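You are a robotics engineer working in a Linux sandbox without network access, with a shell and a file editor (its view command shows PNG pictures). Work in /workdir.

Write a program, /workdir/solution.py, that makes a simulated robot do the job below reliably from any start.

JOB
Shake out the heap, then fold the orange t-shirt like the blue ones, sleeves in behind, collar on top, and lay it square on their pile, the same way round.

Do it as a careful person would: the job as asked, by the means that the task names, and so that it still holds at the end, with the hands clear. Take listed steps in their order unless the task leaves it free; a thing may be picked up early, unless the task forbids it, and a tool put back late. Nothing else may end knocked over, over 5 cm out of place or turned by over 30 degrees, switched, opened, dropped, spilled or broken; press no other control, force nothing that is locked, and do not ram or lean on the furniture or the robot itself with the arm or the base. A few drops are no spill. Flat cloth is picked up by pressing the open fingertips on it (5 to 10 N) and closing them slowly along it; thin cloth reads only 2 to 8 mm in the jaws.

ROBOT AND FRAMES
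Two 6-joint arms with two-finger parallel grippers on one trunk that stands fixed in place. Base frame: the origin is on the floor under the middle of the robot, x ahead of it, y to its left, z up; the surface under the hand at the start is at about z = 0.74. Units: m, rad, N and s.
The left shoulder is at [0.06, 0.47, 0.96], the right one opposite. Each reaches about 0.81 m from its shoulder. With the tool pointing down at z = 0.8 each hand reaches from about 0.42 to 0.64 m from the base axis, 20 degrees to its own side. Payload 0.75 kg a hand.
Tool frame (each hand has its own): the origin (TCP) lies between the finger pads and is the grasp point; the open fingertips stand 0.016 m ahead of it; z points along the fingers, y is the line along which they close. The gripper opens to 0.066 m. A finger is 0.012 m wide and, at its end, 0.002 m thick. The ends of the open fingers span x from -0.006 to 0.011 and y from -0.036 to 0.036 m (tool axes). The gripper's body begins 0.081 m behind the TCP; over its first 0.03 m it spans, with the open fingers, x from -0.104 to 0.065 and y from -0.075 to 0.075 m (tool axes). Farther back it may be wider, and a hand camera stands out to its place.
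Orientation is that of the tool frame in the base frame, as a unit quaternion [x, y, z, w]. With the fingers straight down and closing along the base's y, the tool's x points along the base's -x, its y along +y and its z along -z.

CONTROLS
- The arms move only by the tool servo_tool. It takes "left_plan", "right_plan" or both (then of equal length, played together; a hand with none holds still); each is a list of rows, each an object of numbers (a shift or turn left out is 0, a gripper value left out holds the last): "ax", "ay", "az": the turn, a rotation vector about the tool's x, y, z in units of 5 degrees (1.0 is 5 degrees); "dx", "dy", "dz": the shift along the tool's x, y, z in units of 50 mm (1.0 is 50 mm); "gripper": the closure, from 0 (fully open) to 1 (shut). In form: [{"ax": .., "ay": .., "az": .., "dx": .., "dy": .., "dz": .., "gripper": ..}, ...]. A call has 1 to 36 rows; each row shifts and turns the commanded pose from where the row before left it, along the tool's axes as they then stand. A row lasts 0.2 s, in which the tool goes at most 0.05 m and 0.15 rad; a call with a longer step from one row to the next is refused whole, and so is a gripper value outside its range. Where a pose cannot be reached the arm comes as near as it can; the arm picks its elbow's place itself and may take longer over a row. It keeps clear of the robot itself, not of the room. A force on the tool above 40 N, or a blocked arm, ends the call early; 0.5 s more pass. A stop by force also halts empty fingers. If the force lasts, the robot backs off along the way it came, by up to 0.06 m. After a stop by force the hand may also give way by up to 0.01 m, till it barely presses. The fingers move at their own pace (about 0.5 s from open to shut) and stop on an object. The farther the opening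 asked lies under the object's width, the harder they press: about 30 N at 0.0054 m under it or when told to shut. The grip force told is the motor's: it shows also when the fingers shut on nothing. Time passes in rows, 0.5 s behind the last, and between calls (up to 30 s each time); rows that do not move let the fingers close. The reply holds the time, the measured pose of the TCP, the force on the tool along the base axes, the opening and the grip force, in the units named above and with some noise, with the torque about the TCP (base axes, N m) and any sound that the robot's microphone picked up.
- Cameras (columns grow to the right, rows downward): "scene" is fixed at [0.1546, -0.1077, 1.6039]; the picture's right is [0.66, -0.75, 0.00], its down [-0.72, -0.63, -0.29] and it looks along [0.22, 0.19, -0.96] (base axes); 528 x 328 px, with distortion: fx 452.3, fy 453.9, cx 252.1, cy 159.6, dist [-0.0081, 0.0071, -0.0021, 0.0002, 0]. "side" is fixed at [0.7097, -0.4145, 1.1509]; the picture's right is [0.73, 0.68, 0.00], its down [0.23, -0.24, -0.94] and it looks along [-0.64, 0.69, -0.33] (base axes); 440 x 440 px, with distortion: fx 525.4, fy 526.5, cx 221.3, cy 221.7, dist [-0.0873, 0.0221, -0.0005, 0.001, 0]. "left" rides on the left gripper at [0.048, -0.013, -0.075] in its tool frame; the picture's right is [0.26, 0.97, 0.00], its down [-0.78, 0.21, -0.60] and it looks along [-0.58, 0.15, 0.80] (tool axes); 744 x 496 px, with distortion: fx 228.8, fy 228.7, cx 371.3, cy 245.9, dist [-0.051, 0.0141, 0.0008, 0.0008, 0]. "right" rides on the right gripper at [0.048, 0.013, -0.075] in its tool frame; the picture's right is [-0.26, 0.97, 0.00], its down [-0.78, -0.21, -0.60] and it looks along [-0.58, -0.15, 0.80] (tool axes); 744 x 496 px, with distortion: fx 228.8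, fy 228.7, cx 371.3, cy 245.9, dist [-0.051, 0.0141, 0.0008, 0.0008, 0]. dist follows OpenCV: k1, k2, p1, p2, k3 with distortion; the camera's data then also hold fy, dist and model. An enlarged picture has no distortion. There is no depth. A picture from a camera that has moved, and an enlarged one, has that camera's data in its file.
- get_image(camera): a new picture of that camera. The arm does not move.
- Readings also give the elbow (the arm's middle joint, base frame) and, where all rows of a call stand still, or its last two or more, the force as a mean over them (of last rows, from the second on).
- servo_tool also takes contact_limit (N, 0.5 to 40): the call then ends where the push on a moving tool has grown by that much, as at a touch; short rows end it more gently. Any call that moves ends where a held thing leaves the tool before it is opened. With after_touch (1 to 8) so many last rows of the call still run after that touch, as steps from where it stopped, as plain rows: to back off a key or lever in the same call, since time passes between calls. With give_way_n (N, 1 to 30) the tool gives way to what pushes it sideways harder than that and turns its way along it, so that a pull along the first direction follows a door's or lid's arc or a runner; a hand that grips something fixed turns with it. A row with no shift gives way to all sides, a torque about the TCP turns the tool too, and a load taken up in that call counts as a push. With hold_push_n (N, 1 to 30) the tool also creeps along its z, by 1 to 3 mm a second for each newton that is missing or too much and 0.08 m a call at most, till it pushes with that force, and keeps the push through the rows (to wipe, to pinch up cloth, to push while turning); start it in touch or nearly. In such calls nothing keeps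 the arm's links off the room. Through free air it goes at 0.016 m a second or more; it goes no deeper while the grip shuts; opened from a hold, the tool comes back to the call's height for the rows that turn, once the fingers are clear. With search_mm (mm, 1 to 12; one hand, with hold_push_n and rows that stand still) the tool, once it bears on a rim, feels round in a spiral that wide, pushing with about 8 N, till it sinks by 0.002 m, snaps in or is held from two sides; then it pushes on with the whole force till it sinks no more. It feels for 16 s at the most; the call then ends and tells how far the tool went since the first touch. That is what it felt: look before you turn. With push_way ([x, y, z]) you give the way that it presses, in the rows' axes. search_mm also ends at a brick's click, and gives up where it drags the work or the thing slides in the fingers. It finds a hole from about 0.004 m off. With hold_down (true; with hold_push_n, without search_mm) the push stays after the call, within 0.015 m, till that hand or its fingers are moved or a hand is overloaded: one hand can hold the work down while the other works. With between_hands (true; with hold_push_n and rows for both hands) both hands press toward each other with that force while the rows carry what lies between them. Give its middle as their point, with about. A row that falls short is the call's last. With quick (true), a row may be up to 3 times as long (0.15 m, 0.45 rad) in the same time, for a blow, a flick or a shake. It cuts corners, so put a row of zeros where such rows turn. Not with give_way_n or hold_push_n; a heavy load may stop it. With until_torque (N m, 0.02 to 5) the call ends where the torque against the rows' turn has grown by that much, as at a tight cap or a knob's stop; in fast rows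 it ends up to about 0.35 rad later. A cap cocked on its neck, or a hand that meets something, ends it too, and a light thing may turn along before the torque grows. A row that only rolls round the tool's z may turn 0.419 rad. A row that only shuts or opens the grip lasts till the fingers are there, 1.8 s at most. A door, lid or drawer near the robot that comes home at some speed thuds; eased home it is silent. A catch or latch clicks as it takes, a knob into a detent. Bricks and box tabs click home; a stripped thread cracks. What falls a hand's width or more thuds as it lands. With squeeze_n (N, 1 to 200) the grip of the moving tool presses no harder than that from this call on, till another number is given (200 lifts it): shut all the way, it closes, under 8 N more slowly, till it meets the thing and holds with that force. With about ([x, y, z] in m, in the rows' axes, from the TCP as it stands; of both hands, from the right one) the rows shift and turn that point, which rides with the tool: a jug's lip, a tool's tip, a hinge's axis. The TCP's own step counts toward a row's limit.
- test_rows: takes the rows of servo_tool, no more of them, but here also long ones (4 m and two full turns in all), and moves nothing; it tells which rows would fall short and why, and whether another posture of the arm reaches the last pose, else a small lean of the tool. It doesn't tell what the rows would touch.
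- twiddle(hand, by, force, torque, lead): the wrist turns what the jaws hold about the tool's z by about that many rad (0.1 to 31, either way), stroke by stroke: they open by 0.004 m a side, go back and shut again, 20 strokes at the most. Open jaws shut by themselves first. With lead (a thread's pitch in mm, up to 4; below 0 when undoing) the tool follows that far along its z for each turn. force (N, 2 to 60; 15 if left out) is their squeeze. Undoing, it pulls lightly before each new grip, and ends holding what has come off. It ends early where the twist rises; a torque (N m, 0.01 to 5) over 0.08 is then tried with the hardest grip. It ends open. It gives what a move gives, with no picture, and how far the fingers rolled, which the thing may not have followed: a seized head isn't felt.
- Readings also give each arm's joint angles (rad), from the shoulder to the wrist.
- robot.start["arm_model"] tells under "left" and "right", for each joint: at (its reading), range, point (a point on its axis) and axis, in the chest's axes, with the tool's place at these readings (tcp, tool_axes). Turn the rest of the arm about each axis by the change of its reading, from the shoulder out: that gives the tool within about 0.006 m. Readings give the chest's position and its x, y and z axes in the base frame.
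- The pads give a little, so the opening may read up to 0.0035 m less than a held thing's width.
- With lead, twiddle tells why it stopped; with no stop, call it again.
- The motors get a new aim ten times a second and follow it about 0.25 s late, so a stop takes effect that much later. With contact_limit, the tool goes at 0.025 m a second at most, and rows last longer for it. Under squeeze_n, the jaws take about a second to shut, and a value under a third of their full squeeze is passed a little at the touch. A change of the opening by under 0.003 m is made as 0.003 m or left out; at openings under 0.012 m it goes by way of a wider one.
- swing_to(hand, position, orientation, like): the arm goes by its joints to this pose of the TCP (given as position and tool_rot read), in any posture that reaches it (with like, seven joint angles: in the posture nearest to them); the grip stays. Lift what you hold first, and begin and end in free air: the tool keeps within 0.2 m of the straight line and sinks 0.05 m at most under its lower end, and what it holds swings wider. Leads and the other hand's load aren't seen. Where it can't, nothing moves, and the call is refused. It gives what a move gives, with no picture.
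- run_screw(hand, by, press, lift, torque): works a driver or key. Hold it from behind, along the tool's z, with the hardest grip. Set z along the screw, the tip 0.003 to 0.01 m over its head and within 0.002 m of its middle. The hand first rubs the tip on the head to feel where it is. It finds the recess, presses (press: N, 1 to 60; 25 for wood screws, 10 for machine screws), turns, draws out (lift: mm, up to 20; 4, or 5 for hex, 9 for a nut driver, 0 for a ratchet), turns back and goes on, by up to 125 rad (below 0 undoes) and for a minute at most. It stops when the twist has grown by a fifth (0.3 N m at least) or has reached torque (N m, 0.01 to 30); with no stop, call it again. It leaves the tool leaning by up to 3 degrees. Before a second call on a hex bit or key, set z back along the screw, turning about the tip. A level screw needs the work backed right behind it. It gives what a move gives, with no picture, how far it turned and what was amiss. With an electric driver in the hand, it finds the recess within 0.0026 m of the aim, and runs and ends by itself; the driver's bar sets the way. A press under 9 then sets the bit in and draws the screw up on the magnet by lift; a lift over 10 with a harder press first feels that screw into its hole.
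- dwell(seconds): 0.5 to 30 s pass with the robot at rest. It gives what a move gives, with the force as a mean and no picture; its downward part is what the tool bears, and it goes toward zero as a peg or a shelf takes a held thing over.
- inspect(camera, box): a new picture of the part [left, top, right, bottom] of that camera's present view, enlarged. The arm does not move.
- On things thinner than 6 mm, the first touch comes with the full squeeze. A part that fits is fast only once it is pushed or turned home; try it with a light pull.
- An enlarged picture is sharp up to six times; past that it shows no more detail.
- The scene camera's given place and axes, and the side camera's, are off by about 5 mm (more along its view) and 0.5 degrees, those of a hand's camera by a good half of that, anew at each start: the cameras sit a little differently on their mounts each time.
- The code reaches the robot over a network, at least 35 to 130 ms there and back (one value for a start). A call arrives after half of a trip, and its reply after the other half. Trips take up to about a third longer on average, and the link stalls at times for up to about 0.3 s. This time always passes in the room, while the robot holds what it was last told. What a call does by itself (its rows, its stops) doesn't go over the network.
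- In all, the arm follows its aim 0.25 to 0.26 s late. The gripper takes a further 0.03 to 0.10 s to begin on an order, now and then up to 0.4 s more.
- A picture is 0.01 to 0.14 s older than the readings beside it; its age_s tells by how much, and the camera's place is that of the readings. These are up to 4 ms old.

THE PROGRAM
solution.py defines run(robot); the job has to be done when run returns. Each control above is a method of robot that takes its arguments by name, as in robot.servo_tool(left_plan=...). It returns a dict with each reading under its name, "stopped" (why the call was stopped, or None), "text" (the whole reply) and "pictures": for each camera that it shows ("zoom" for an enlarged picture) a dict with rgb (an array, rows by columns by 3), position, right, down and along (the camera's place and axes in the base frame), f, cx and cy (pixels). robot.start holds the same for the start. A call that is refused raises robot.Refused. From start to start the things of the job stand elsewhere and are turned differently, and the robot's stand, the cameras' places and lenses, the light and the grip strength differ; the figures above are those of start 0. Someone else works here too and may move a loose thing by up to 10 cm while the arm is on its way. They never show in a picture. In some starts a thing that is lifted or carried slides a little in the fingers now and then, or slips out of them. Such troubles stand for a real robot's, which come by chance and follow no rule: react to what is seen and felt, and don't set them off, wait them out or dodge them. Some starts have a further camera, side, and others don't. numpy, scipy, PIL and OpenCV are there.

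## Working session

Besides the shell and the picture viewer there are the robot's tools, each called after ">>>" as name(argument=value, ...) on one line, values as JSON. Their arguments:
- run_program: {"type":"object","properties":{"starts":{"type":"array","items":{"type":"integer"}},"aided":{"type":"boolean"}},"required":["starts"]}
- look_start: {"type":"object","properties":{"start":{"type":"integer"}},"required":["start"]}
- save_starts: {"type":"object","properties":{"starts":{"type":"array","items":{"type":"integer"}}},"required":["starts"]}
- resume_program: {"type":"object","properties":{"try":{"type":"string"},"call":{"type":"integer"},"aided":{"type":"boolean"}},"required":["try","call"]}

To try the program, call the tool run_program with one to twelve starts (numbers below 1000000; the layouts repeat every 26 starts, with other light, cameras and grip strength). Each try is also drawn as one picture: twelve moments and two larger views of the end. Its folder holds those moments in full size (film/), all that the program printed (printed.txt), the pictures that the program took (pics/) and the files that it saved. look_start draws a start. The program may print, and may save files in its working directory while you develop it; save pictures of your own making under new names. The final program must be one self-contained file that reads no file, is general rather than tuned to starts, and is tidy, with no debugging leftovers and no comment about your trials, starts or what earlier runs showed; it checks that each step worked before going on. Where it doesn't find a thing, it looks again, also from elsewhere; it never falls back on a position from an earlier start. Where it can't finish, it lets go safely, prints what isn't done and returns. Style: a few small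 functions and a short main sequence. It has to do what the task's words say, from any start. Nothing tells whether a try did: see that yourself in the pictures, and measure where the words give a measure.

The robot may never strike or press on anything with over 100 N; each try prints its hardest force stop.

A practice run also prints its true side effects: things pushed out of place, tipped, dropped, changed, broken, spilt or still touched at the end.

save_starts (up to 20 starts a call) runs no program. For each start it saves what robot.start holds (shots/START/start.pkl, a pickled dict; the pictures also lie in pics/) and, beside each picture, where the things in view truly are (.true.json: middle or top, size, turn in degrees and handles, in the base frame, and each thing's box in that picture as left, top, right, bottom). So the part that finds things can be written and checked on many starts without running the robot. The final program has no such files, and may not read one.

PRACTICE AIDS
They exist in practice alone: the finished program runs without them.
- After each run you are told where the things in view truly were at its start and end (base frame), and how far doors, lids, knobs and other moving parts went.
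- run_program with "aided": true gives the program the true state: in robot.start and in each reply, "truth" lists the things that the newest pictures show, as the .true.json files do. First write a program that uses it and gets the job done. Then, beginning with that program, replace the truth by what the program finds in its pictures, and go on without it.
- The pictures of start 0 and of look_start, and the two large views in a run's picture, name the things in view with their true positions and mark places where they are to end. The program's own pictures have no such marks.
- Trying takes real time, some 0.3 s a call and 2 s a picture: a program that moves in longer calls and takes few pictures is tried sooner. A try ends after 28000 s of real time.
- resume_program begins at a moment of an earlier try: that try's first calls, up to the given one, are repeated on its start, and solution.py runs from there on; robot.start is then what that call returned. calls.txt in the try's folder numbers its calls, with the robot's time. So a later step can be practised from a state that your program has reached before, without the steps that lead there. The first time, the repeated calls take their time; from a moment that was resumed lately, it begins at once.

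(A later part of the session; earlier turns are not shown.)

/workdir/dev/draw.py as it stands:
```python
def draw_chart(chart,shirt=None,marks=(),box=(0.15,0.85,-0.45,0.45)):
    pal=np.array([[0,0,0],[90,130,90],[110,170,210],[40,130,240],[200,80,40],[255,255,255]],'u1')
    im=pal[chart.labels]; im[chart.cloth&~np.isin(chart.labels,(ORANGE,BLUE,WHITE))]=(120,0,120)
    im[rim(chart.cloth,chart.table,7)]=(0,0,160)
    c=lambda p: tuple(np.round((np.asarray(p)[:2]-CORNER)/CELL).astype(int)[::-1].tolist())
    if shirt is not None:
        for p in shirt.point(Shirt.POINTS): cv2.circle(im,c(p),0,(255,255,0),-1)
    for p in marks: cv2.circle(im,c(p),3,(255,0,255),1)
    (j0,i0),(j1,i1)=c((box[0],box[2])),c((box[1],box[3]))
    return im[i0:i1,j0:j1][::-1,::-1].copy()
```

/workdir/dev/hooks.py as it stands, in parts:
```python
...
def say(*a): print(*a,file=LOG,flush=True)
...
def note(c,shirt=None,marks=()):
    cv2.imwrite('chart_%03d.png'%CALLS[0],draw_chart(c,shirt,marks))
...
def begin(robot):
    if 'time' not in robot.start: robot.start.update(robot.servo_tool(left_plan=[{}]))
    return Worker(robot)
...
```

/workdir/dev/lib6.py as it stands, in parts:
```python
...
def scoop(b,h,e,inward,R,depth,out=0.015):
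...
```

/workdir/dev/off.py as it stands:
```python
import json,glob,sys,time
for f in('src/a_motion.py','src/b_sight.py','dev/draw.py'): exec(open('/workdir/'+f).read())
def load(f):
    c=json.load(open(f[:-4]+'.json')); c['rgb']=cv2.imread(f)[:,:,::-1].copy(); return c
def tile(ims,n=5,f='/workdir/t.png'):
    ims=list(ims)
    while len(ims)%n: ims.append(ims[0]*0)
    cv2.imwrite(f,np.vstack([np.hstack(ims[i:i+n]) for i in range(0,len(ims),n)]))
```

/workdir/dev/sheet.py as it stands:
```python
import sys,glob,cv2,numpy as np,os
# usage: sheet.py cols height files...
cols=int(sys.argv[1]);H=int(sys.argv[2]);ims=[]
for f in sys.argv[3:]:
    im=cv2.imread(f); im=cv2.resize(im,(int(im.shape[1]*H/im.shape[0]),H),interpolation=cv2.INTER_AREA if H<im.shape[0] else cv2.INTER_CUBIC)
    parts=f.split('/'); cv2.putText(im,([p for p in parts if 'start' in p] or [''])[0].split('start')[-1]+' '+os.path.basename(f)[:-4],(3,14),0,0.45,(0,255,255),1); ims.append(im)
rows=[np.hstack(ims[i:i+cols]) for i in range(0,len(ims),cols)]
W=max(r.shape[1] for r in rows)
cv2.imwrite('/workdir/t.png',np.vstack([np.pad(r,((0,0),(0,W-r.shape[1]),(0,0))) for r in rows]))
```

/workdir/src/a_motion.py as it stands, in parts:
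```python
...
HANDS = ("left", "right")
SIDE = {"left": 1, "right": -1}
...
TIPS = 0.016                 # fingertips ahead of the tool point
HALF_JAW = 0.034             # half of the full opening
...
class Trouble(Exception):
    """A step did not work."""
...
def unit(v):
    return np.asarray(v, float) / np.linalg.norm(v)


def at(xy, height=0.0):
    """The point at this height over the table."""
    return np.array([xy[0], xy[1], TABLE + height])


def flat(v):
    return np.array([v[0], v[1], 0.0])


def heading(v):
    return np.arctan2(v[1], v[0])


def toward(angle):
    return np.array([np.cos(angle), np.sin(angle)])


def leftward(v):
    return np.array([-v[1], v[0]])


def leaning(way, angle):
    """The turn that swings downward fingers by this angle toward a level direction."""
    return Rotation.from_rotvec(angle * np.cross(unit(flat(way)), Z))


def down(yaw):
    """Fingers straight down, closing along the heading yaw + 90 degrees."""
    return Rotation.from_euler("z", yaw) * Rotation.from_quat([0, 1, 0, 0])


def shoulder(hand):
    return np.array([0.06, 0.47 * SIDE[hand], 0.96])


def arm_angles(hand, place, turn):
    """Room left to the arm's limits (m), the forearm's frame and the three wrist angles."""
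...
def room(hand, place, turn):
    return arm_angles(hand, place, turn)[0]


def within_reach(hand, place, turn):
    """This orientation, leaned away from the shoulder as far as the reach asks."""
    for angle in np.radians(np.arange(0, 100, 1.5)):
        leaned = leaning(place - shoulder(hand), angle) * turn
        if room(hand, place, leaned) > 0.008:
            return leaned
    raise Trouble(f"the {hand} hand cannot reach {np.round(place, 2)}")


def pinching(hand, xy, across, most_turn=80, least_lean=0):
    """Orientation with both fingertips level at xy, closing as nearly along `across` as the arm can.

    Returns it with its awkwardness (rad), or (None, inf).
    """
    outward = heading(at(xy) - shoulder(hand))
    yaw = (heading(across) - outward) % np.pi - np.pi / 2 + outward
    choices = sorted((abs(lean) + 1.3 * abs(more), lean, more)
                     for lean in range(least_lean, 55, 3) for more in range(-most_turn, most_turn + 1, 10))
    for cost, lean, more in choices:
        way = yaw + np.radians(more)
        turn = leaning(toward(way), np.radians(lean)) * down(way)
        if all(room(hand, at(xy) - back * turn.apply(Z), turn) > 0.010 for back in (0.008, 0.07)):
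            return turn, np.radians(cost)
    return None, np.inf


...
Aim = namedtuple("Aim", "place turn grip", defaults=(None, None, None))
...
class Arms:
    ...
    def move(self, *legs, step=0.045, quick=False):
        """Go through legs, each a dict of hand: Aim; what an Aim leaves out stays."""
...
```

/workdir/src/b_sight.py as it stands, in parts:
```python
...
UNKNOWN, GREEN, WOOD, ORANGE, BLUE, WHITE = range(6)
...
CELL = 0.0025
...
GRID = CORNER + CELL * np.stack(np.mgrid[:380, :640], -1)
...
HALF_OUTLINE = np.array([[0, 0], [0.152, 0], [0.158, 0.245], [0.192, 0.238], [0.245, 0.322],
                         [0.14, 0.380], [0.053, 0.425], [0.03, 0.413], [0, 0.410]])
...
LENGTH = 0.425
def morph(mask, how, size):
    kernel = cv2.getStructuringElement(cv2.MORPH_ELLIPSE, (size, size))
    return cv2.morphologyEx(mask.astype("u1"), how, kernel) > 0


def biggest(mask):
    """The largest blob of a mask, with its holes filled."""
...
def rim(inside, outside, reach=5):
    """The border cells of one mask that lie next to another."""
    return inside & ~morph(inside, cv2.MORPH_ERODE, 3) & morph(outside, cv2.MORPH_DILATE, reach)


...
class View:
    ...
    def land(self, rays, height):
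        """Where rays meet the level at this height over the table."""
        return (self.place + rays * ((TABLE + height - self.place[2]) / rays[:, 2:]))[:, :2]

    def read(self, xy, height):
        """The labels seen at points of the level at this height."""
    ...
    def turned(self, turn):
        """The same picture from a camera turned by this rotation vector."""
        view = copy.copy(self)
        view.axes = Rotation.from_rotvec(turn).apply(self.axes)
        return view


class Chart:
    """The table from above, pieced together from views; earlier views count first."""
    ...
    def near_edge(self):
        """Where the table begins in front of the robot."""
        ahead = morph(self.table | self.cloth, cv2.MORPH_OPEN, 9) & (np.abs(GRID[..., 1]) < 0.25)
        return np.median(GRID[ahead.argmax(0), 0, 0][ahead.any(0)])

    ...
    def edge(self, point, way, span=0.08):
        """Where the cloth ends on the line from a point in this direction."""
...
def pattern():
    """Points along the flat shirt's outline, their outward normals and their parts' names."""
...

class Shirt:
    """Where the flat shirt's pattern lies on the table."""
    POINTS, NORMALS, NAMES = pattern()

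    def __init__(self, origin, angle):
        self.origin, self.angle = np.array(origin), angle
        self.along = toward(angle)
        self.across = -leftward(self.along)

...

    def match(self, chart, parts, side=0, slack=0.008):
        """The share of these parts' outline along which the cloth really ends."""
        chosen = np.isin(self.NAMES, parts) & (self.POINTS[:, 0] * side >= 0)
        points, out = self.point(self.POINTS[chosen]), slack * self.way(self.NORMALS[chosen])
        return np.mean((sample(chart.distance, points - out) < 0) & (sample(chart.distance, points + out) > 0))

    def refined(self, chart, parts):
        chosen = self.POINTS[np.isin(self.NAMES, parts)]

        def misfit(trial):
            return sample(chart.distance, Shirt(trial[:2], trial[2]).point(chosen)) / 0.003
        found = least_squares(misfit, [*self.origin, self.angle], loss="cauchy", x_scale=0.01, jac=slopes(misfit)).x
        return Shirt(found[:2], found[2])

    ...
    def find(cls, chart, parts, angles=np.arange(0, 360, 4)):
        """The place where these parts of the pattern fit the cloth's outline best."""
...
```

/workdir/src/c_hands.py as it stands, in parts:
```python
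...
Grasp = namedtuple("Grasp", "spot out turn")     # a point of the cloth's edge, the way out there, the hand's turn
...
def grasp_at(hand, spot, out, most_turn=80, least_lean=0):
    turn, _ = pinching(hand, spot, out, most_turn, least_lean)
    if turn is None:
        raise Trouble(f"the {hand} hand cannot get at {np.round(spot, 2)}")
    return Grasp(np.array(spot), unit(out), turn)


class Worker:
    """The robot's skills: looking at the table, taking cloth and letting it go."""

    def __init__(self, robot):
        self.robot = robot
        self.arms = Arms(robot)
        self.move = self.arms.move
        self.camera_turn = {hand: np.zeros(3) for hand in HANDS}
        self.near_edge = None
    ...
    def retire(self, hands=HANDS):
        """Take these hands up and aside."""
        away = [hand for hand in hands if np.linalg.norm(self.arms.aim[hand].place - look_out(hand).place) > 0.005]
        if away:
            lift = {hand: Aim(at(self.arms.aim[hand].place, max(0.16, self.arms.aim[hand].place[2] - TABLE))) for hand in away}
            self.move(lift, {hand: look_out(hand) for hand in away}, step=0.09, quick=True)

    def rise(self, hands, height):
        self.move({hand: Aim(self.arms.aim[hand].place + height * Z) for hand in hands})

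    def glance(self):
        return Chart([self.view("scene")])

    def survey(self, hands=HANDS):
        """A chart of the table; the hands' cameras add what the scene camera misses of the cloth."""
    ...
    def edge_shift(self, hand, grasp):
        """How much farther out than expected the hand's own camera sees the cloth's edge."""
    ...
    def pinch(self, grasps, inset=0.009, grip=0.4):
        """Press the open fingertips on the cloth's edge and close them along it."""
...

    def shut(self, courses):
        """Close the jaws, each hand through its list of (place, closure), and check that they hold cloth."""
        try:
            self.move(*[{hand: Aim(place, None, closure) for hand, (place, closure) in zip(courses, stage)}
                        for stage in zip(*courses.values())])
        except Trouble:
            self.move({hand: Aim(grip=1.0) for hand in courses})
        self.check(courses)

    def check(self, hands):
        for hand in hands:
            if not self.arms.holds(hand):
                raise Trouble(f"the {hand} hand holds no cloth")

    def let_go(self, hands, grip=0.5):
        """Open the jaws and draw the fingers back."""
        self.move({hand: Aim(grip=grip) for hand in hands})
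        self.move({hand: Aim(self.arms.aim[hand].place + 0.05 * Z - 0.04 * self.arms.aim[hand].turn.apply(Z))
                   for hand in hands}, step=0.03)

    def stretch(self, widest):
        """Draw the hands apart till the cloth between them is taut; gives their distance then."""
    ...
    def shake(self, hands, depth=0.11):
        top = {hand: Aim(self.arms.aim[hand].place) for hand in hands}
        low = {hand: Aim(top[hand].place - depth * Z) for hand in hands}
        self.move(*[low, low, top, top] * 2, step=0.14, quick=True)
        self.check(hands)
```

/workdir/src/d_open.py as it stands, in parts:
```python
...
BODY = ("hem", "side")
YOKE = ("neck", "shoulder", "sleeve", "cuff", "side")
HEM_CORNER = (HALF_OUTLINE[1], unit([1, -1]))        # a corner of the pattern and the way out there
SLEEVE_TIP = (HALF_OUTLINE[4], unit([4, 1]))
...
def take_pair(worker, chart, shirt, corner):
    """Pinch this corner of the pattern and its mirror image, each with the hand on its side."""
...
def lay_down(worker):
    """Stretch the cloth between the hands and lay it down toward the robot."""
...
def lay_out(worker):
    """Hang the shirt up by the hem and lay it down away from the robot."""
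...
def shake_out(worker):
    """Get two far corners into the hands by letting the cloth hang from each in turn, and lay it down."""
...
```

```bash
cd /workdir; python3 - <<'E'
p='src/b_sight.py'; s=open(p).read()
old=s[s.index("class Shirt:"):s.index("    def match(self")]
new='''class Frame:
    """A place and a direction on the table; local points are (to the right, along)."""

    def __init__(self, origin, angle):
        self.origin, self.angle = np.array(origin), angle
        self.along = toward(angle)
        self.across = -leftward(self.along)

    def way(self, local):
        return np.asarray(local) @ np.array([self.across, self.along])

    def point(self, local):
        return self.origin + self.way(local)

    def local(self, xy):
        return (xy - self.origin) @ np.array([self.across, self.along]).T


class Box(Frame):
    """The smallest rectangle round some points, with its length running nearly along a given direction."""

    def __init__(self, points, angle):
        if len(points) < 20:
            raise Trouble("nothing is seen to measure")
        middle, _, turn = cv2.minAreaRect(points.astype("f4"))
        super().__init__(middle, angle + (np.radians(turn) - angle + np.pi / 4) % (np.pi / 2) - np.pi / 4)
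        self.width, self.length = np.ptp(self.local(points), axis=0) + CELL


class Shirt(Frame):
    """Where the flat shirt's pattern lies on the table."""
    POINTS, NORMALS, NAMES = pattern()

'''
s=s.replace(old,new)
s+='''

def board_rays(view):
    """Rays to the outline of the board under the pile."""
    blue = biggest(view.labels == BLUE)
    blob = biggest(morph(np.isin(view.labels, (WOOD, BLUE, ORANGE)), cv2.MORPH_CLOSE, 5) & morph(blue, cv2.MORPH_DILATE, 81))
    bare = morph(view.labels == WOOD, cv2.MORPH_DILATE, 3) & ~morph(view.labels == BLUE, cv2.MORPH_DILATE, 5)
    return view.rays(rim(blob, view.labels == GREEN) & bare)


def true_views(hand, views, poses):
    """Views of the pile's board, corrected for the errors of the wrist's joints so that they show one rectangle."""
    rays = [board_rays(view) for view in views]
    if min(map(len, rays)) < 60:
        raise Trouble("the pile's board is not in sight")
    axes = []
    for pose in poses:
        forearm, tool = arm_angles(hand, pose.place, pose.turn)[1].apply(Z), pose.turn.apply(Z)
        axes.append(np.array([forearm, tool, unit(np.cross(forearm, tool))]))

    def misfit(trial):
        spots = np.vstack([view.land(Rotation.from_rotvec(trial[5:] @ joints).apply(seen), 0.006)
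                           for view, seen, joints in zip(views, rays, axes)])
        outside = (np.abs(Frame(trial[:2], trial[2]).local(spots)) - trial[3:5]).max(1)
        return np.r_[outside / 0.002, trial[5:] / [0.02, 0.02, 0.003]]
    board = Box(views[0].land(rays[0], 0.006), 0)
    found = [*board.origin, board.angle, board.width / 2, board.length / 2, 0, 0, 0]
    for loss, scale in (("soft_l1", 3), ("cauchy", 1)):
        found = least_squares(misfit, found, loss=loss, f_scale=scale, x_scale=0.01).x
    return [view.turned(found[5:] @ joints) for view, joints in zip(views, axes)], Frame(found[:2], found[2])
'''
open(p,'w').write(s)

p='src/c_hands.py'; s=open(p).read()
s=s.replace('''    def shut(self, courses):''','''    def scoop(self, grasps, depth=0.035, margin=0.015):
        """Slide the lower fingertip along the table under the cloth's edge and close on it, rising."""
        place = {hand: at(grasp.spot + margin * grasp.out) - lower_tip(grasp.turn, 0) for hand, grasp in grasps.items()}
        self.move({hand: Aim(place[hand] + 0.11 * Z, grasps[hand].turn, 0.0) for hand in grasps}, step=0.09, quick=True)
        self.move({hand: Aim(place[hand] + 0.035 * Z) for hand in grasps}, step=0.03)
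        for hand, grasp in grasps.items():
            lag = self.arms.aim[hand].place - self.arms.pose(hand).place
            place[hand] += flat(lag) + flat(self.edge_shift(hand, grasp) * grasp.out)
        self.move({hand: Aim(place[hand] + 0.03 * Z) for hand in grasps},
                  {hand: Aim(place[hand] - 0.008 * Z) for hand in grasps}, step=0.015)
        for hand, grasp in grasps.items():
            place[hand] -= flat((margin + depth) * grasp.out)
            place[hand][2] = self.arms.pose(hand).place[2] - 0.003
        self.move({hand: Aim(place[hand]) for hand in grasps}, step=0.012)
        self.shut({hand: [(place[hand] + lower_tip(grasp.turn, 0) - lower_tip(grasp.turn, closure) + 0.02 * closure * Z, closure)
                          for closure in np.linspace(0, 1, 7)[1:]] for hand, grasp in grasps.items()})

    def slip_out(self, ways):
        """Open scooping jaws, with the lower finger kept still, and draw them out along these level ways."""
        held = {hand: self.arms.aim[hand] for hand in ways}
        opened = [{hand: Aim(aim.place + lower_tip(aim.turn, 1) - lower_tip(aim.turn, closure), None, closure)
                   for hand, aim in held.items()} for closure in (0.8, 0.6, 0.6)]
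        self.move(*opened, {hand: Aim(aim.place + 0.055 * flat(ways[hand])) for hand, aim in opened[-1].items()}, step=0.02)
        self.rise(ways, 0.08)

    def shut(self, courses):''')
s=s.replace('''class Worker:''','''def scooping(inward, tilt=56):
    """Fingers pointing this level way and down, one above the other, with the camera on the robot's side."""
    return leaning(inward, np.radians(tilt)) * down((heading(inward) % np.pi) - np.pi / 2)


def lower_tip(turn, closure):
    """From the tool point to the end of the lower finger."""
    jaws = turn.apply(Y)
    return TIPS * turn.apply(Z) - np.sign(jaws[2]) * (HALF_JAW * (1 - closure) + 0.001) * jaws


class Worker:''')
open(p,'w').write(s)
E
cat > src/e_fold.py <<'E'


# ---------------------------------------------------------------- folding

HOLD = 0.05                  # how far below the neck the shoulders are held for the last fold


def fold_over(worker, hand, spot, out, reach):
    """Pinch an edge and turn it over inward, so that the crease lies this far in from it."""
    grasp = grasp_at(hand, spot, out, 40)
    worker.pinch({hand: grasp})
    start = at(worker.arms.aim[hand].place + TIPS * grasp.turn.apply(Z))
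    span, legs = 2 * reach - 0.029, []
    for share in np.linspace(0, 1, 9)[1:]:
        turn = leaning(out, 0.3 * share) * grasp.turn
        tip = start - flat(out) * span * (1 - np.cos(np.pi * share)) / 2 + Z * (0.42 * span * np.sin(np.pi * share) + 0.012 * share)
        legs.append({hand: Aim(tip - TIPS * turn.apply(Z), turn)})
    worker.move(*legs)
    worker.check([hand])
    worker.let_go([hand])


def fold_sides(worker, chart, shirt, width):
    """Fold each side, then its sleeve, onto the back."""
    for hand in HANDS:
        side = SIDE[hand] * np.sign(shirt.across[1])
        out = side * shirt.across
        for along, half in ((0.06, width / 2 - 0.008), (0.305, width / 2)):
            spot = chart.edge(shirt.point([0.18 * side, along]), out)
            fold_over(worker, hand, spot, out, abs(shirt.local(spot)[0]) - half)
        worker.retire([hand])


def fold_across(worker, chart, length):
    """Take the strip by its shoulders and turn the collar's half over onto the hem's."""
    strip = Box(GRID[chart.cloth], 0)
    grasps = {}
    for hand in HANDS:
        out = -SIDE[hand] * strip.across
        spot = chart.edge(strip.point([-SIDE[hand] * strip.width / 2, HOLD - strip.length / 2]), out)
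        grasps[hand] = Grasp(spot, out, scooping(-out))
    worker.scoop(grasps)
    start = {hand: worker.arms.aim[hand].place for hand in HANDS}

    def leg(ahead, height, roll, tilt=56, swing=0.0):
        return {hand: Aim(at(start[hand][:2] + ahead * strip.along, height),
                          Rotation.from_euler("z", swing * SIDE[hand]) * scooping(-grasps[hand].out, tilt)
                          * Rotation.from_euler("z", -SIDE[hand] * roll, degrees=True)) for hand in HANDS}
    worker.move(leg(0.0, 0.10, 30), leg(0.01, 0.19, 80), step=0.03)
    worker.check(HANDS)
    hem = worker.glance().edge(strip.point([0, strip.length / 2 - 0.08]), strip.along, 0.12)
    span = (hem - start["left"][:2]) @ strip.along + 2 * length - LENGTH - HOLD + 0.005
    worker.move(leg(0.45 * span, 0.185, 110), leg(0.75 * span, 0.135, 140, 53, 0.15), leg(0.93 * span, 0.075, 160, 50, 0.25),
                leg(span, 0.032, 170, 50, 0.25), step=0.03)
    worker.check(HANDS)
    worker.slip_out({hand: grasp.out for hand, grasp in grasps.items()})
E
cat > src/f_stack.py <<'E'


# ---------------------------------------------------------------- stacking

def look_down_on(worker, xy, lean, distance):
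    """The right hand's view of a point, with its fingers leaned to the left by this angle; gives view and pose."""
    turn = leaning(Y, lean) * down(0)
    place = at(xy, 0.02) - turn.apply(distance * unit([-0.2, 0, 1]) + [0.033, 0.013, 0])
    worker.move({"right": Aim(place, turn, 0.0)}, step=0.09, quick=True)
    worker.move({"right": Aim()})
    return worker.view("right"), worker.arms.pose("right")


def find_pile(worker):
    """The outline of the folded shirts, with its length running toward their collars."""
    worker.retire()
    rough = Chart([look_down_on(worker, (0.45, -0.45), 0, 0.36)[0], worker.view("scene")], 0.03)
    blue = biggest(rough.labels == BLUE)
    if blue.sum() * CELL ** 2 < 0.01:
        raise Trouble("the pile is not in sight")
    looks = [look_down_on(worker, GRID[blue].mean(0), lean, 0.33) for lean in (0.44, -0.44, 0)]
    views, board = true_views("right", *zip(*looks[::-1]))
    pile = Box(GRID[biggest(views[0].read(GRID, 0.03) == BLUE)], 0)
    return pile


def stack(worker, chart, pile):
    """Take the folded shirt by the middle of its right edge and draw it over the pile."""
    packet = Box(GRID[chart.cloth], 0)
    spot = chart.edge(packet.point([packet.width / 2, 0]), packet.across)
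    worker.scoop({"right": Grasp(spot, packet.across, scooping(-packet.across))})
    turn = scooping(-pile.across)
    start = pile.local(worker.arms.aim["right"].place[:2])
    end = packet.width / 2 - 0.018

    def leg(across, along, height):
        return {"right": Aim(at(pile.point([across, along]), height), turn)}
    brink = -pile.width / 2 - 0.05
    worker.move(leg(0.7 * start[0] + 0.3 * brink, 0.6 * start[1], 0.055), leg(brink - 0.01, 0.05 * start[1], 0.085),
                leg(-pile.width / 2, 0, 0.13), leg(0, 0, 0.15), leg(end - 0.05, 0, 0.12), leg(end, 0, 0.085), step=0.022)
    worker.check(["right"])
    worker.slip_out({"right": pile.across})
E
cat > dev/m4.py <<'E'
def open_shirt(w):
    for attempt in range(7):
        try:
            chart=w.survey()
            if w.near_edge is None: w.near_edge=chart.near_edge(); say('edge',w.near_edge)
            body=Shirt.find(chart,BODY); yoke=Shirt.find(chart,YOKE)
            mb=body.match(chart,BODY,slack=0.012); my=yoke.match(chart,('neck','shoulder'),slack=0.012); whole=body.refined(chart,('hem','side','neck','shoulder')); mw=whole.match(chart,('neck','shoulder'),slack=0.012)
            note(chart,body if mb>0.7 else yoke); say('match body %.2f yoke %.2f top %.2f'%(mb,my,mw),'angles',np.degrees([body.angle,yoke.angle]).round())
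            if mb>0.7 and mw>0.7: return chart,whole
            if mb>0.7: say('HEM'); take_pair(w,chart,body,HEM_CORNER); lay_out(w)
            elif my>0.65: say('SLEEVES'); take_pair(w,chart,yoke,SLEEVE_TIP); lay_down(w)
            else: say('SHAKE'); shake_out(w)
        except Trouble as e: say('TROUBLE',e); w.let_go(HANDS,0.0)
        if w.arms.readings['time']>170: break
    raise Trouble('not opened')
def box(b): return np.round([*b.origin,np.degrees(b.angle),b.width,b.length],3).tolist()
def run(robot):
    w=begin(robot)
    try:
        chart,shirt=open_shirt(w)
        fold_sides(w,chart,shirt,0.189)
        chart=w.survey(); say('STRIP',box(Box(GRID[chart.cloth],0)))
        fold_across(w,chart,0.229)
        chart=w.survey(); say('PACKET',box(Box(GRID[chart.cloth],0)))
        pile=find_pile(w); say('PILE',box(pile))
        stack(w,chart,pile)
        look_down_on(w,pile.origin,0,0.25)
    except Trouble as e: say('TROUBLE',e)
E
./mk dev/m4.py
```

```text
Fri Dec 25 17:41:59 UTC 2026
```

>>> resume_program(try="runs/023_start0", call=76)

```text
start 0: the program ran to its end; ended at 117 s after 7 calls; force stops 0; side effects: try tee is still touched; picture: runs/025_start0/film.png
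truly, at the start (base frame, m): orange t-shirt middle [0.346, -0.042, 0.774], its own corners (two of the hem, then the upper outer ends) [[0.277, -0.037, 0.742], [0.333, -0.042, 0.741], [0.367, -0.138, 0.741], [0.293, 0.044, 0.745]], the middle of its top edge [0.437, -0.055, 0.742], 21% lying open
truly, at the end (base frame, m): orange t-shirt middle [0.477, -0.01, 0.746], its own corners (two of the hem, then the upper outer ends) [[0.697, 0.115, 0.742], [0.66, -0.136, 0.748], [0.365, -0.151, 0.741], [0.395, 0.141, 0.741]], the middle of its top edge [0.287, -0.01, 0.742], 86% lying open; folded blue t-shirt middle [0.413, -0.508, 0.779], turned -89.0 degrees; folded blue t-shirt middle [0.423, -0.504, 0.758], turned -91.0 degrees; pile board middle [0.418, -0.503, 0.744], turned -90.0 degrees
```

```bash
cd /workdir; D=$(ls -d runs/* | tail -1); sed -E 's/ F=\[[^]]*\]//g' $D/log.txt | cut -c1-160 | tail -62; python3 dev/sheet.py 4 330 $(ls $D/pics/*.png | grep -v 000_ | tail -16)
```

```text
1 [retire<survey] t=110.7 l:[0.44, 0.363, 1.15] e=[1, 3, 0] o=65.9 r:[0.44, -0.362, 1.15] e=[0, -2, 0] o=65.5 
  survey: area 0.128 print False blind 0 cam {'left': [0.0, 0.0, 0.0], 'right': [0.0, 0.0, 0.0]} real 33
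edge 0.195
match body 0.87 yoke 1.00 top 1.00 angles [179. 179.]
3 [pinch<fold_over] t=113.0 l:[0.59, 0.133, 0.886] e=[-3, -1, 6] o=39.8 
4 [pinch<fold_over] t=114.1 l:[0.603, 0.132, 0.805] e=[-1, -2, 7] o=39.8 
  edge shift left -5 spot [0.632 0.142] lean 27 off 0
6 [pinch<fold_over] t=115.6 l:[0.628, 0.126, 0.761] e=[3, -4, 12] o=39.8 
7 [shut<pinch] t=117.2 l:[0.629, 0.126, 0.76] e=[4, -4, 6] o=2.0 
TROUBLE the left hand cannot reach [0.62 0.03 0.78]
```

View /workdir/t.png

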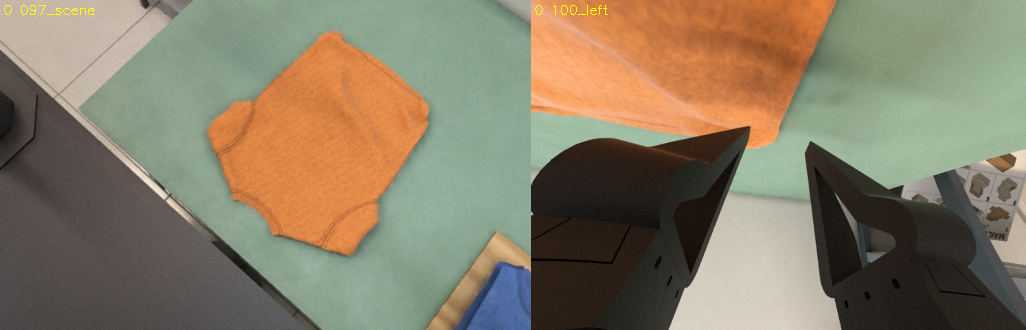

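```bash
cd /workdir; cat > /tmp/k.py <<'E'
exec(open('/workdir/dev/off.py').read())
for h in (0.012,0.02,0.03,0.045,0.06,0.1):
    best=(0,0)
    for lean in range(0,90,2):
        for r in np.arange(0.55,0.82,0.002):
            if room('left',at([0.06+r,0.47],h),leaning(X,np.radians(lean))*down(0))>0.004 and r>best[0]: best=(round(r,3),lean)
    print(h,best)
import pickle
st=pickle.load(open('/workdir/shots/0/start.pkl','rb'))
for j in st['arm_model']['left']['joints'] if 'joints' in st['arm_model']['left'] else [st['arm_model']['left']]: print(j)
E
python3 /tmp/k.py
```

```text
0.012 (np.float64(0.728), 58)
0.02 (np.float64(0.732), 58)
0.03 (np.float64(0.738), 60)
0.045 (np.float64(0.746), 62)
0.06 (np.float64(0.754), 64)
0.1 (np.float64(0.77), 68)
{'at': [0.74246, 0.27175, 0.0, 1.40359, -0.00017, 1.48824, 0.73967], 'range': [[-3.05433, 3.05433], [-1.81514, 1.22173], [0.0, 0.0], [0.03491, 3.10669], [-3.05433, 3.05433], [-1.8326, 2.19911], [-3.05433, 3.05433]], 'point': [[0.06, 0.47, -0.048], [0.06, 0.47, 0.0], [0.06, 0.47, 0.0], [0.1616, 0.3768, 0.273], [0.3081, 0.2423, 0.2522], [0.3814, 0.1751, 0.2418], [0.3798, 0.1766, 0.137]], 'axis': [[0.0, 0.0, -1.0], [0.6761, 0.7368, 0.0], [0.0, 0.0, 0.0], [0.6761, 0.7368, 0.0], [-0.7328, 0.6724, 0.1042], [0.6761, 0.7368, 0.0002], [0.016, -0.0149, 0.9998]], 'slides': [False, False, False, False, False, False, False], 'tcp': [0.3783, 0.178, 0.0421], 'tool_axes': [[-0.9999, 0.002, 0.0152], [0.0022, 0.9999, 0.0149], [-0.0152, 0.0149, -0.9998]]}
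```

```bash
cd /workdir; python3 - <<'E'
p='src/a_motion.py'; s=open(p).read()
old=s[s.index("def within_reach"):s.index("def pinching")]
new='''def within_reach(hand, place, turn):
    """This orientation, with the fingers swung away from the shoulder as far as the reach asks."""
    line = unit(place - shoulder(hand))
    longest = leaning(line, -0.26).apply(line)
    swing = Rotation.align_vectors([longest], [turn.apply(Z)])[0].as_rotvec()
    for share in np.linspace(0, 1, 51):
        swung = Rotation.from_rotvec(share * swing) * turn
        if room(hand, place, swung) > 0.006:
            return swung
    raise Trouble(f"the {hand} hand cannot reach {np.round(place, 2)}")


'''
s=s.replace(old,new); open(p,'w').write(s)
E
sed -i 's/((0.06, width/((0.07, width/' src/e_fold.py; ./mk dev/m4.py
```

```text
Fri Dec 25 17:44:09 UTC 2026
```

>>> resume_program(try="runs/023_start0", call=76)

```text
start 0: the program ran to its end; ended at 163 s after 43 calls; force stops 1, the hardest at 40 N; side effects: try tee is still touched; picture: runs/026_start0/film.png
truly, at the start (base frame, m): orange t-shirt middle [0.346, -0.042, 0.774], its own corners (two of the hem, then the upper outer ends) [[0.277, -0.037, 0.742], [0.333, -0.042, 0.741], [0.367, -0.138, 0.741], [0.293, 0.044, 0.745]], the middle of its top edge [0.437, -0.055, 0.742], 21% lying open
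truly, at the end (base frame, m): orange t-shirt middle [0.495, -0.014, 0.75], its own corners (two of the hem, then the upper outer ends) [[0.7, 0.023, 0.75], [0.682, -0.117, 0.767], [0.368, -0.078, 0.762], [0.402, 0.043, 0.754]], the middle of its top edge [0.306, 0.003, 0.742], 52% lying open; folded blue t-shirt middle [0.423, -0.504, 0.758], turned -91.0 degrees; pile board middle [0.418, -0.503, 0.744], turned -90.0 degrees; folded blue t-shirt middle [0.413, -0.508, 0.779], turned -89.0 degrees
```

```bash
cd /workdir; D=$(ls -d runs/* | tail -1); sed -E 's/ F=\[[^]]*\]//g' $D/log.txt | cut -c1-160 | tail -75; python3 dev/sheet.py 4 330 $(ls $D/pics/*.png | grep -v 000_ | tail -20)
```

```text
1 [retire<survey] t=110.7 l:[0.44, 0.363, 1.15] e=[1, 3, 0] o=65.9 r:[0.44, -0.362, 1.15] e=[0, -2, 0] o=65.5 
  survey: area 0.128 print False blind 0 cam {'left': [0.0, 0.0, 0.0], 'right': [0.0, 0.0, 0.0]} real 50
edge 0.195
match body 0.87 yoke 1.00 top 1.00 angles [179. 179.]
3 [pinch<fold_over] t=112.9 l:[0.59, 0.134, 0.889] e=[-1, 0, 6] o=39.8 
4 [pinch<fold_over] t=114.1 l:[0.601, 0.13, 0.81] e=[2, -5, 11] o=39.8 
  edge shift left -6 spot [0.622 0.143] lean 21 off 0
6 [pinch<fold_over] t=115.5 l:[0.617, 0.129, 0.761] e=[3, -4, 12] o=39.8 
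7 [shut<pinch] t=117.9 l:[0.618, 0.129, 0.761] e=[4, -4, 7] o=2.7 
8 [fold_over<fold_sides] t=120.0 l:[0.622, 0.03, 0.778] e=[9, 2, 12] o=2.7 
9 [let_go<fold_over] t=121.4 l:[0.622, 0.03, 0.778] e=[9, 2, 12] o=32.8 
10 [let_go<fold_over] t=122.6 l:[0.594, 0.04, 0.838] e=[5, 3, -9] o=32.8 
11 [pinch<fold_over] t=123.7 l:[0.392, 0.167, 0.884] e=[6, -2, -2] o=39.8 
12 [pinch<fold_over] t=124.9 l:[0.393, 0.166, 0.812] e=[7, -3, 10] o=39.8 
  edge shift left -3 spot [0.387 0.178] lean 0 off 0
14 [pinch<fold_over] t=126.3 l:[0.39, 0.169, 0.759] e=[10, 0, 12] o=39.8 
15 [shut<pinch] t=127.9 l:[0.39, 0.169, 0.759] e=[10, 0, 7] o=3.1 
16 [fold_over<fold_sides] t=130.1 l:[0.387, 0.02, 0.771] e=[8, 6, 4] o=3.1 
17 [let_go<fold_over] t=131.0 l:[0.388, 0.019, 0.771] e=[9, 5, 4] o=33.1 
18 [let_go<fold_over] t=132.2 l:[0.383, 0.012, 0.843] e=[6, 7, -14] o=33.1 
19 [retire<fold_sides] t=134.1 l:[0.438, 0.362, 1.154] e=[-3, 2, 4] o=65.9 
20 [pinch<fold_over] t=135.7 r:[0.588, -0.143, 0.892] e=[-1, 0, 9] o=39.8 
21 [pinch<fold_over] t=136.8 r:[0.602, -0.138, 0.817] e=[4, 5, 17] o=39.8 
  edge shift right -4 spot [ 0.619 -0.152] lean 21 off 0
23 [pinch<fold_over] t=138.3 r:[0.614, -0.14, 0.764] e=[4, 4, 15] o=39.8 
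24 [shut<pinch] t=140.8 r:[0.614, -0.14, 0.764] e=[5, 3, 10] o=2.3 
25 [fold_over<fold_sides] t=142.9 r:[0.617, -0.056, 0.774] e=[7, -3, 8] o=2.3 
26 [let_go<fold_over] t=143.9 r:[0.616, -0.056, 0.773] e=[6, -3, 6] o=33.1 
27 [let_go<fold_over] t=145.0 r:[0.592, -0.059, 0.845] e=[5, -2, -3] o=33.1 
28 [pinch<fold_over] t=146.2 r:[0.392, -0.176, 0.889] e=[8, 3, 3] o=39.4 
29 [pinch<fold_over] t=147.3 r:[0.391, -0.176, 0.815] e=[7, 3, 14] o=39.4 
  edge shift right -15 spot [ 0.384 -0.188] lean 0 off 0
31 [pinch<fold_over] t=148.8 r:[0.387, -0.166, 0.76] e=[10, 0, 13] o=39.4 
32 [shut<pinch] t=150.3 r:[0.385, -0.168, 0.76] e=[9, -1, 8] o=2.0 
33 [fold_over<fold_sides] t=152.5 r:[0.386, -0.02, 0.775] e=[8, -4, 8] o=2.0 
34 [let_go<fold_over] t=153.4 r:[0.387, -0.019, 0.775] e=[9, -3, 8] o=33.1 
35 [let_go<fold_over] t=154.7 r:[0.382, -0.011, 0.849] e=[6, -5, -7] o=33.1 
36 [retire<fold_sides] t=156.6 r:[0.435, -0.362, 1.157] e=[-5, -2, 7] o=65.9 
  survey: area 0.076 print False blind 0 cam {'left': [0.0, 0.0, 0.0], 'right': [0.0, 0.0, 0.0]} real 172
STRIP [0.496, 0.002, -5.528, 0.215, 0.419]
38 [scoop<fold_across] t=158.6 l:[0.351, 0.092, 0.894] e=[6, -1, 6] o=65.9 r:[0.332, -0.092, 0.9] e=[5, 0, 12] o=65.9 
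39 [scoop<fold_across] t=159.7 l:[0.348, 0.092, 0.818] e=[4, 0, 5] o=65.9 r:[0.332, -0.093, 0.823] e=[6, -1, 10] o=65.9 
  edge shift left -11 spot [0.344 0.084] lean 56 off 56
  edge shift right 22 spot [ 0.327 -0.083] lean 56 off 56
42 [scoop<fold_across] t=161.5 l:[0.346, 0.085, 0.779] e=[7, 4, 9] o=65.1 r:[0.322, -0.114, 0.778] e=[3, -1, 8] o=65.9 
43 [scoop<fold_across] t=163.0 l:[0.358, 0.064, 0.78] e=[23, 33, 3] o=65.5 r:[0.328, -0.085, 0.781] e=[5, -21, 6] o=65.9 !! stopped in row 5 (left hand): the fo
TROUBLE stopped in row 5 (left hand): the force on the tool passed its limit at 40 N (the readings are from after the stop); the commanded pose is now the measu
```

View /workdir/t.png

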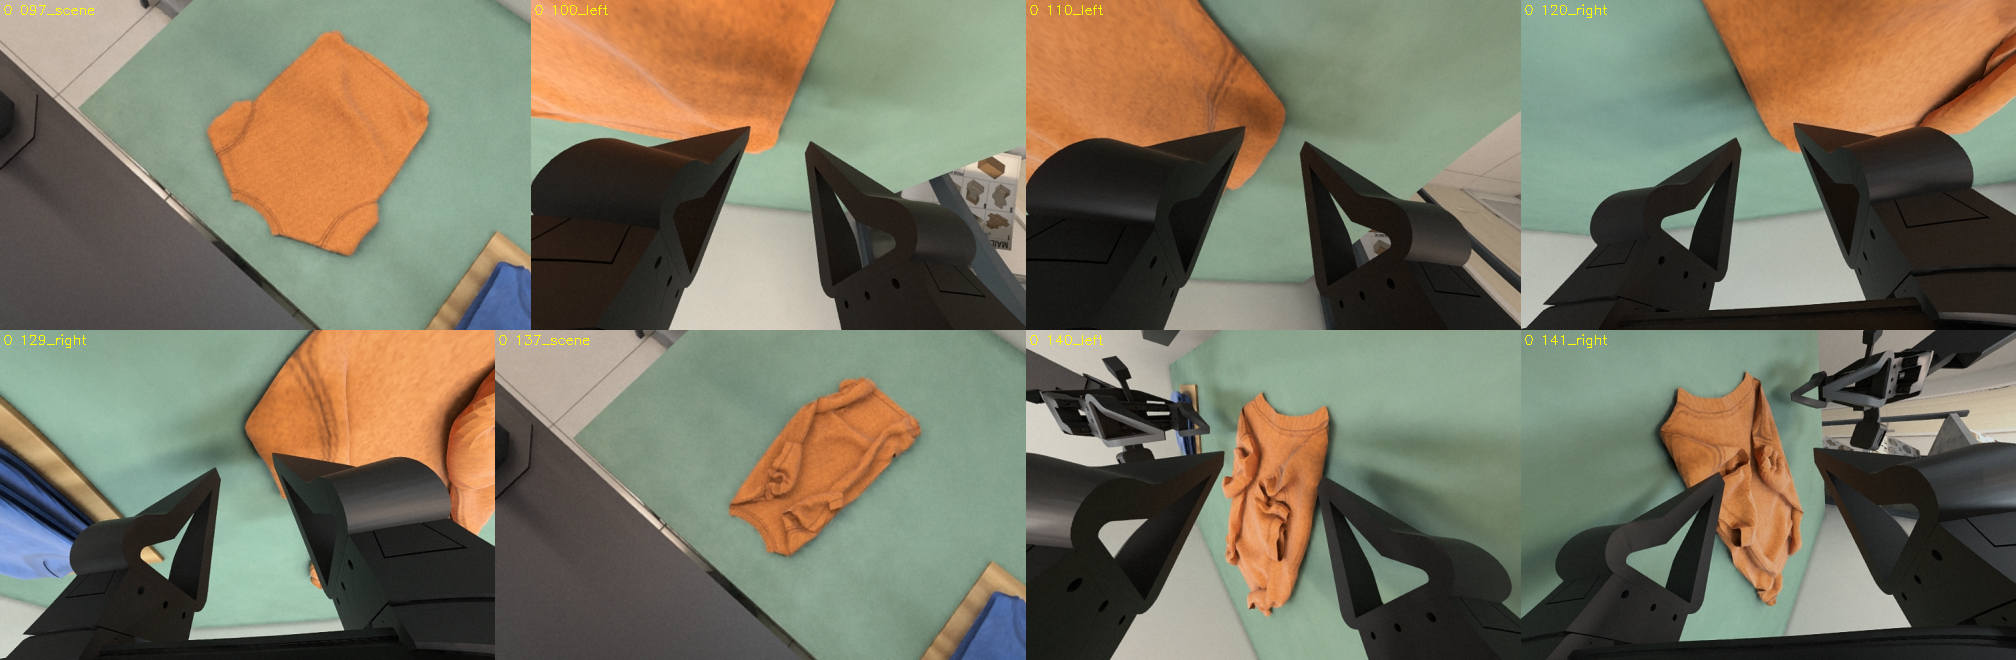

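```bash
cd /workdir; cat > dev/m5.py <<'E'
def shoulder_grasps(chart, shirt, U):
    grasps = {}
    for hand in HANDS:
        side = SIDE[hand] * np.sign(shirt.across[1])
        out = shirt.way(unit([0.3 * side, 0.88]))
        spot = shirt.point([U * side, np.interp(U, HALF_OUTLINE[6:3:-1, 0], HALF_OUTLINE[6:3:-1, 1])])
        grasps[hand] = grasp_at(hand, chart.edge(spot, out, 0.03), out, 40)
    return grasps
def run(robot):
    w=begin(robot); w.near_edge=0.195
    def pic(): robot.get_image(camera='side')
    chart=w.survey(); shirt=Shirt.find(chart,BODY).refined(chart,('hem','side','neck','shoulder'))
    U=0.15
    g=shoulder_grasps(chart,shirt,U); w.pinch(g)
    def both2(x,h,width): return {hand: Aim(at([x, SIDE[hand] * width / 2], h), g[hand].turn) for hand in HANDS}
    w.move(both2(0.36,0.10,2*U-0.02),both2(0.42,0.22,2*U-0.02)); pic()
    width=w.stretch(0.4)-0.008; pic()
    w.move(both2(0.36,0.10,width)); pic()
    w.move(both2(0.31,0.03,width)); pic()
    w.let_go(HANDS); w.survey()
E
./mk dev/m5.py
```

```text
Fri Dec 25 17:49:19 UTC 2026
```

>>> resume_program(try="runs/023_start0", call=76)

```text
start 0: the program ran to its end; ended at 128 s after 22 calls; force stops 0; side effects: none; picture: runs/027_start0/film.png
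truly, at the start (base frame, m): orange t-shirt middle [0.346, -0.042, 0.774], its own corners (two of the hem, then the upper outer ends) [[0.277, -0.037, 0.742], [0.333, -0.042, 0.741], [0.367, -0.138, 0.741], [0.293, 0.044, 0.745]], the middle of its top edge [0.437, -0.055, 0.742], 21% lying open
truly, at the end (base frame, m): orange t-shirt middle [0.427, 0.002, 0.747], its own corners (two of the hem, then the upper outer ends) [[0.641, 0.117, 0.742], [0.612, -0.14, 0.747], [0.314, -0.228, 0.741], [0.362, 0.22, 0.745]], the middle of its top edge [0.26, 0.019, 0.742], 84% lying open; folded blue t-shirt middle [0.413, -0.508, 0.779], turned -89.0 degrees; folded blue t-shirt middle [0.423, -0.504, 0.758], turned -91.0 degrees; pile board middle [0.418, -0.503, 0.744], turned -90.0 degrees
```

```bash
cd /workdir; D=$(ls -d runs/* | tail -1); python3 dev/sheet.py 3 440 $(ls $D/pics/*side.png | tail -4) $(ls $D/pics/*scene.png | tail -1)
```

```text
(no output)
```

View /workdir/t.png

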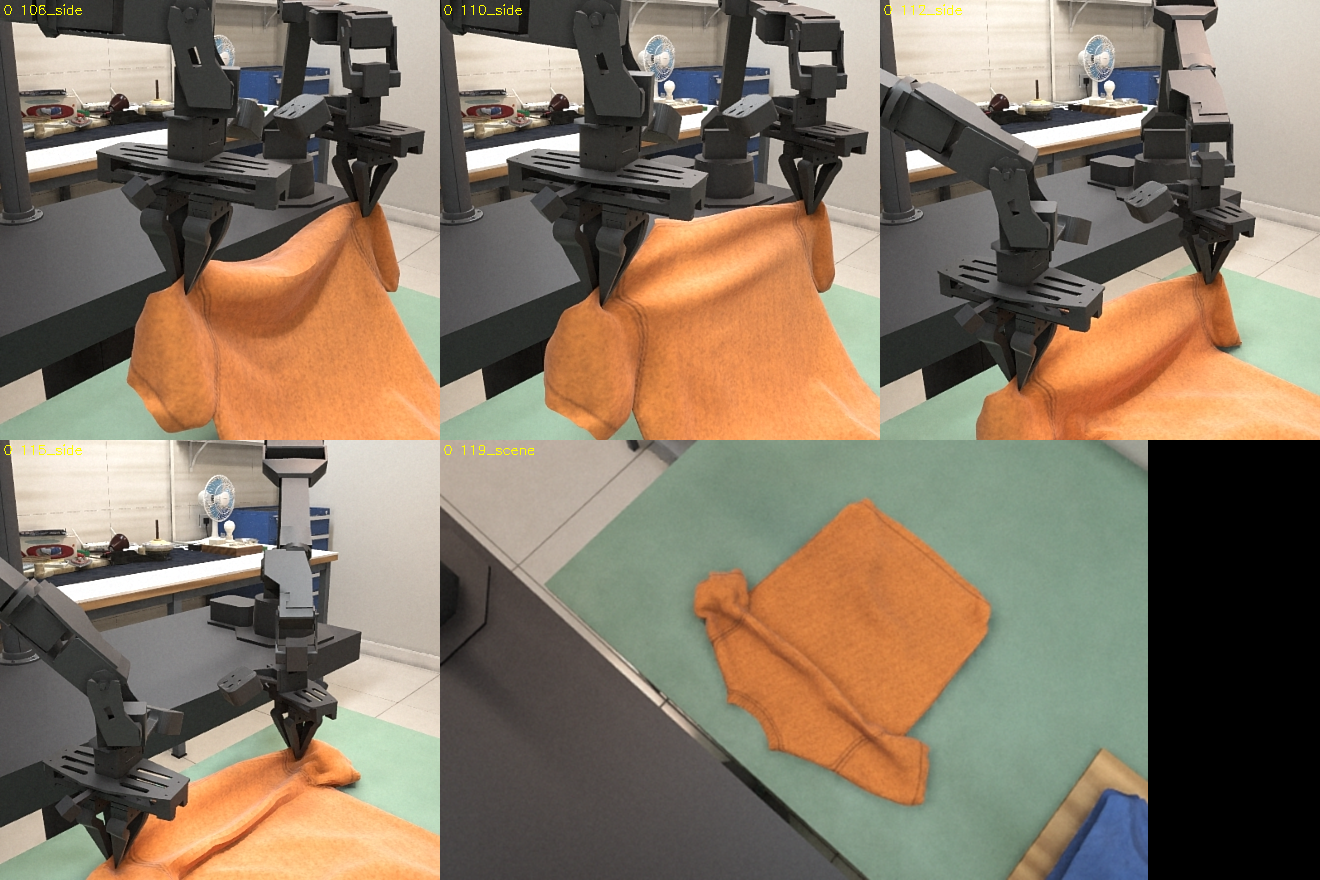

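```bash
cd /workdir; cat > dev/m5.py <<'E'
def shoulder_grasps(chart, shirt, U):
    grasps = {}
    for hand in HANDS:
        side = SIDE[hand] * np.sign(shirt.across[1])
        out = shirt.way(unit([0.3 * side, 0.88]))
        spot = shirt.point([U * side, np.interp(U, HALF_OUTLINE[6:3:-1, 0], HALF_OUTLINE[6:3:-1, 1])])
        grasps[hand] = grasp_at(hand, chart.edge(spot, out, 0.03), out, 60)
    return grasps
def run(robot):
    w=begin(robot); w.near_edge=0.195
    def pic(): robot.get_image(camera='side')
    chart=w.survey(); shirt=Shirt.find(chart,YOKE)
    U=0.15
    g=shoulder_grasps(chart,shirt,U); w.pinch(g)
    def both2(x,h,width,lean=0): return {hand: Aim(at([x, SIDE[hand] * width / 2], h), leaning(X,lean)*down(-SIDE[hand]*np.pi/2)) for hand in HANDS}
    w.rise(HANDS,0.08)
    w.move(both2(0.46,0.46,2*U-0.04,0.5)); pic()
    width=w.stretch(0.4)-0.008; w.shake(HANDS,0.05); pic()
    end=0.30
    w.move(both2(end+0.40,0.42,width,0.5),both2(end+0.36,0.35,width,0.5),both2(end+0.15,0.13,width,0.5),both2(end+0.05,0.06,width,0.5),both2(end,0.025,width,0.5),step=0.04); pic()
    w.let_go(HANDS); w.survey()
E
./mk dev/m5.py
```

```text
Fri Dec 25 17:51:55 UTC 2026
```

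>>> resume_program(try="runs/023_start0", call=42)

```text
start 0: the program ran to its end; ended at 90 s after 23 calls; force stops 0; side effects: none; picture: runs/028_start0/film.png
truly, at the start (base frame, m): orange t-shirt middle [0.346, -0.042, 0.774], its own corners (two of the hem, then the upper outer ends) [[0.277, -0.037, 0.742], [0.333, -0.042, 0.741], [0.367, -0.138, 0.741], [0.293, 0.044, 0.745]], the middle of its top edge [0.437, -0.055, 0.742], 21% lying open
truly, at the end (base frame, m): orange t-shirt middle [0.461, -0.003, 0.744], its own corners (two of the hem, then the upper outer ends) [[0.656, 0.148, 0.741], [0.678, -0.143, 0.748], [0.383, -0.239, 0.751], [0.35, 0.226, 0.742]], the middle of its top edge [0.277, -0.013, 0.742], 93% lying open; folded blue t-shirt middle [0.413, -0.508, 0.779], turned -89.0 degrees; folded blue t-shirt middle [0.423, -0.504, 0.758], turned -91.0 degrees; pile board middle [0.418, -0.503, 0.744], turned -90.0 degrees
```

```bash
cd /workdir; D=$(ls -d runs/* | tail -1); grep "edge shift" $D/log.txt; python3 dev/sheet.py 3 440 $(ls $D/pics/*scene.png | tail -2|head -1) $(ls $D/pics/*side.png | tail -3) $(ls $D/pics/*scene.png | tail -1)
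```

```text
  edge shift left -7 spot [0.298 0.234] lean 0 off 0
  edge shift right 5 spot [0.506 0.017] lean 30 off 30
```

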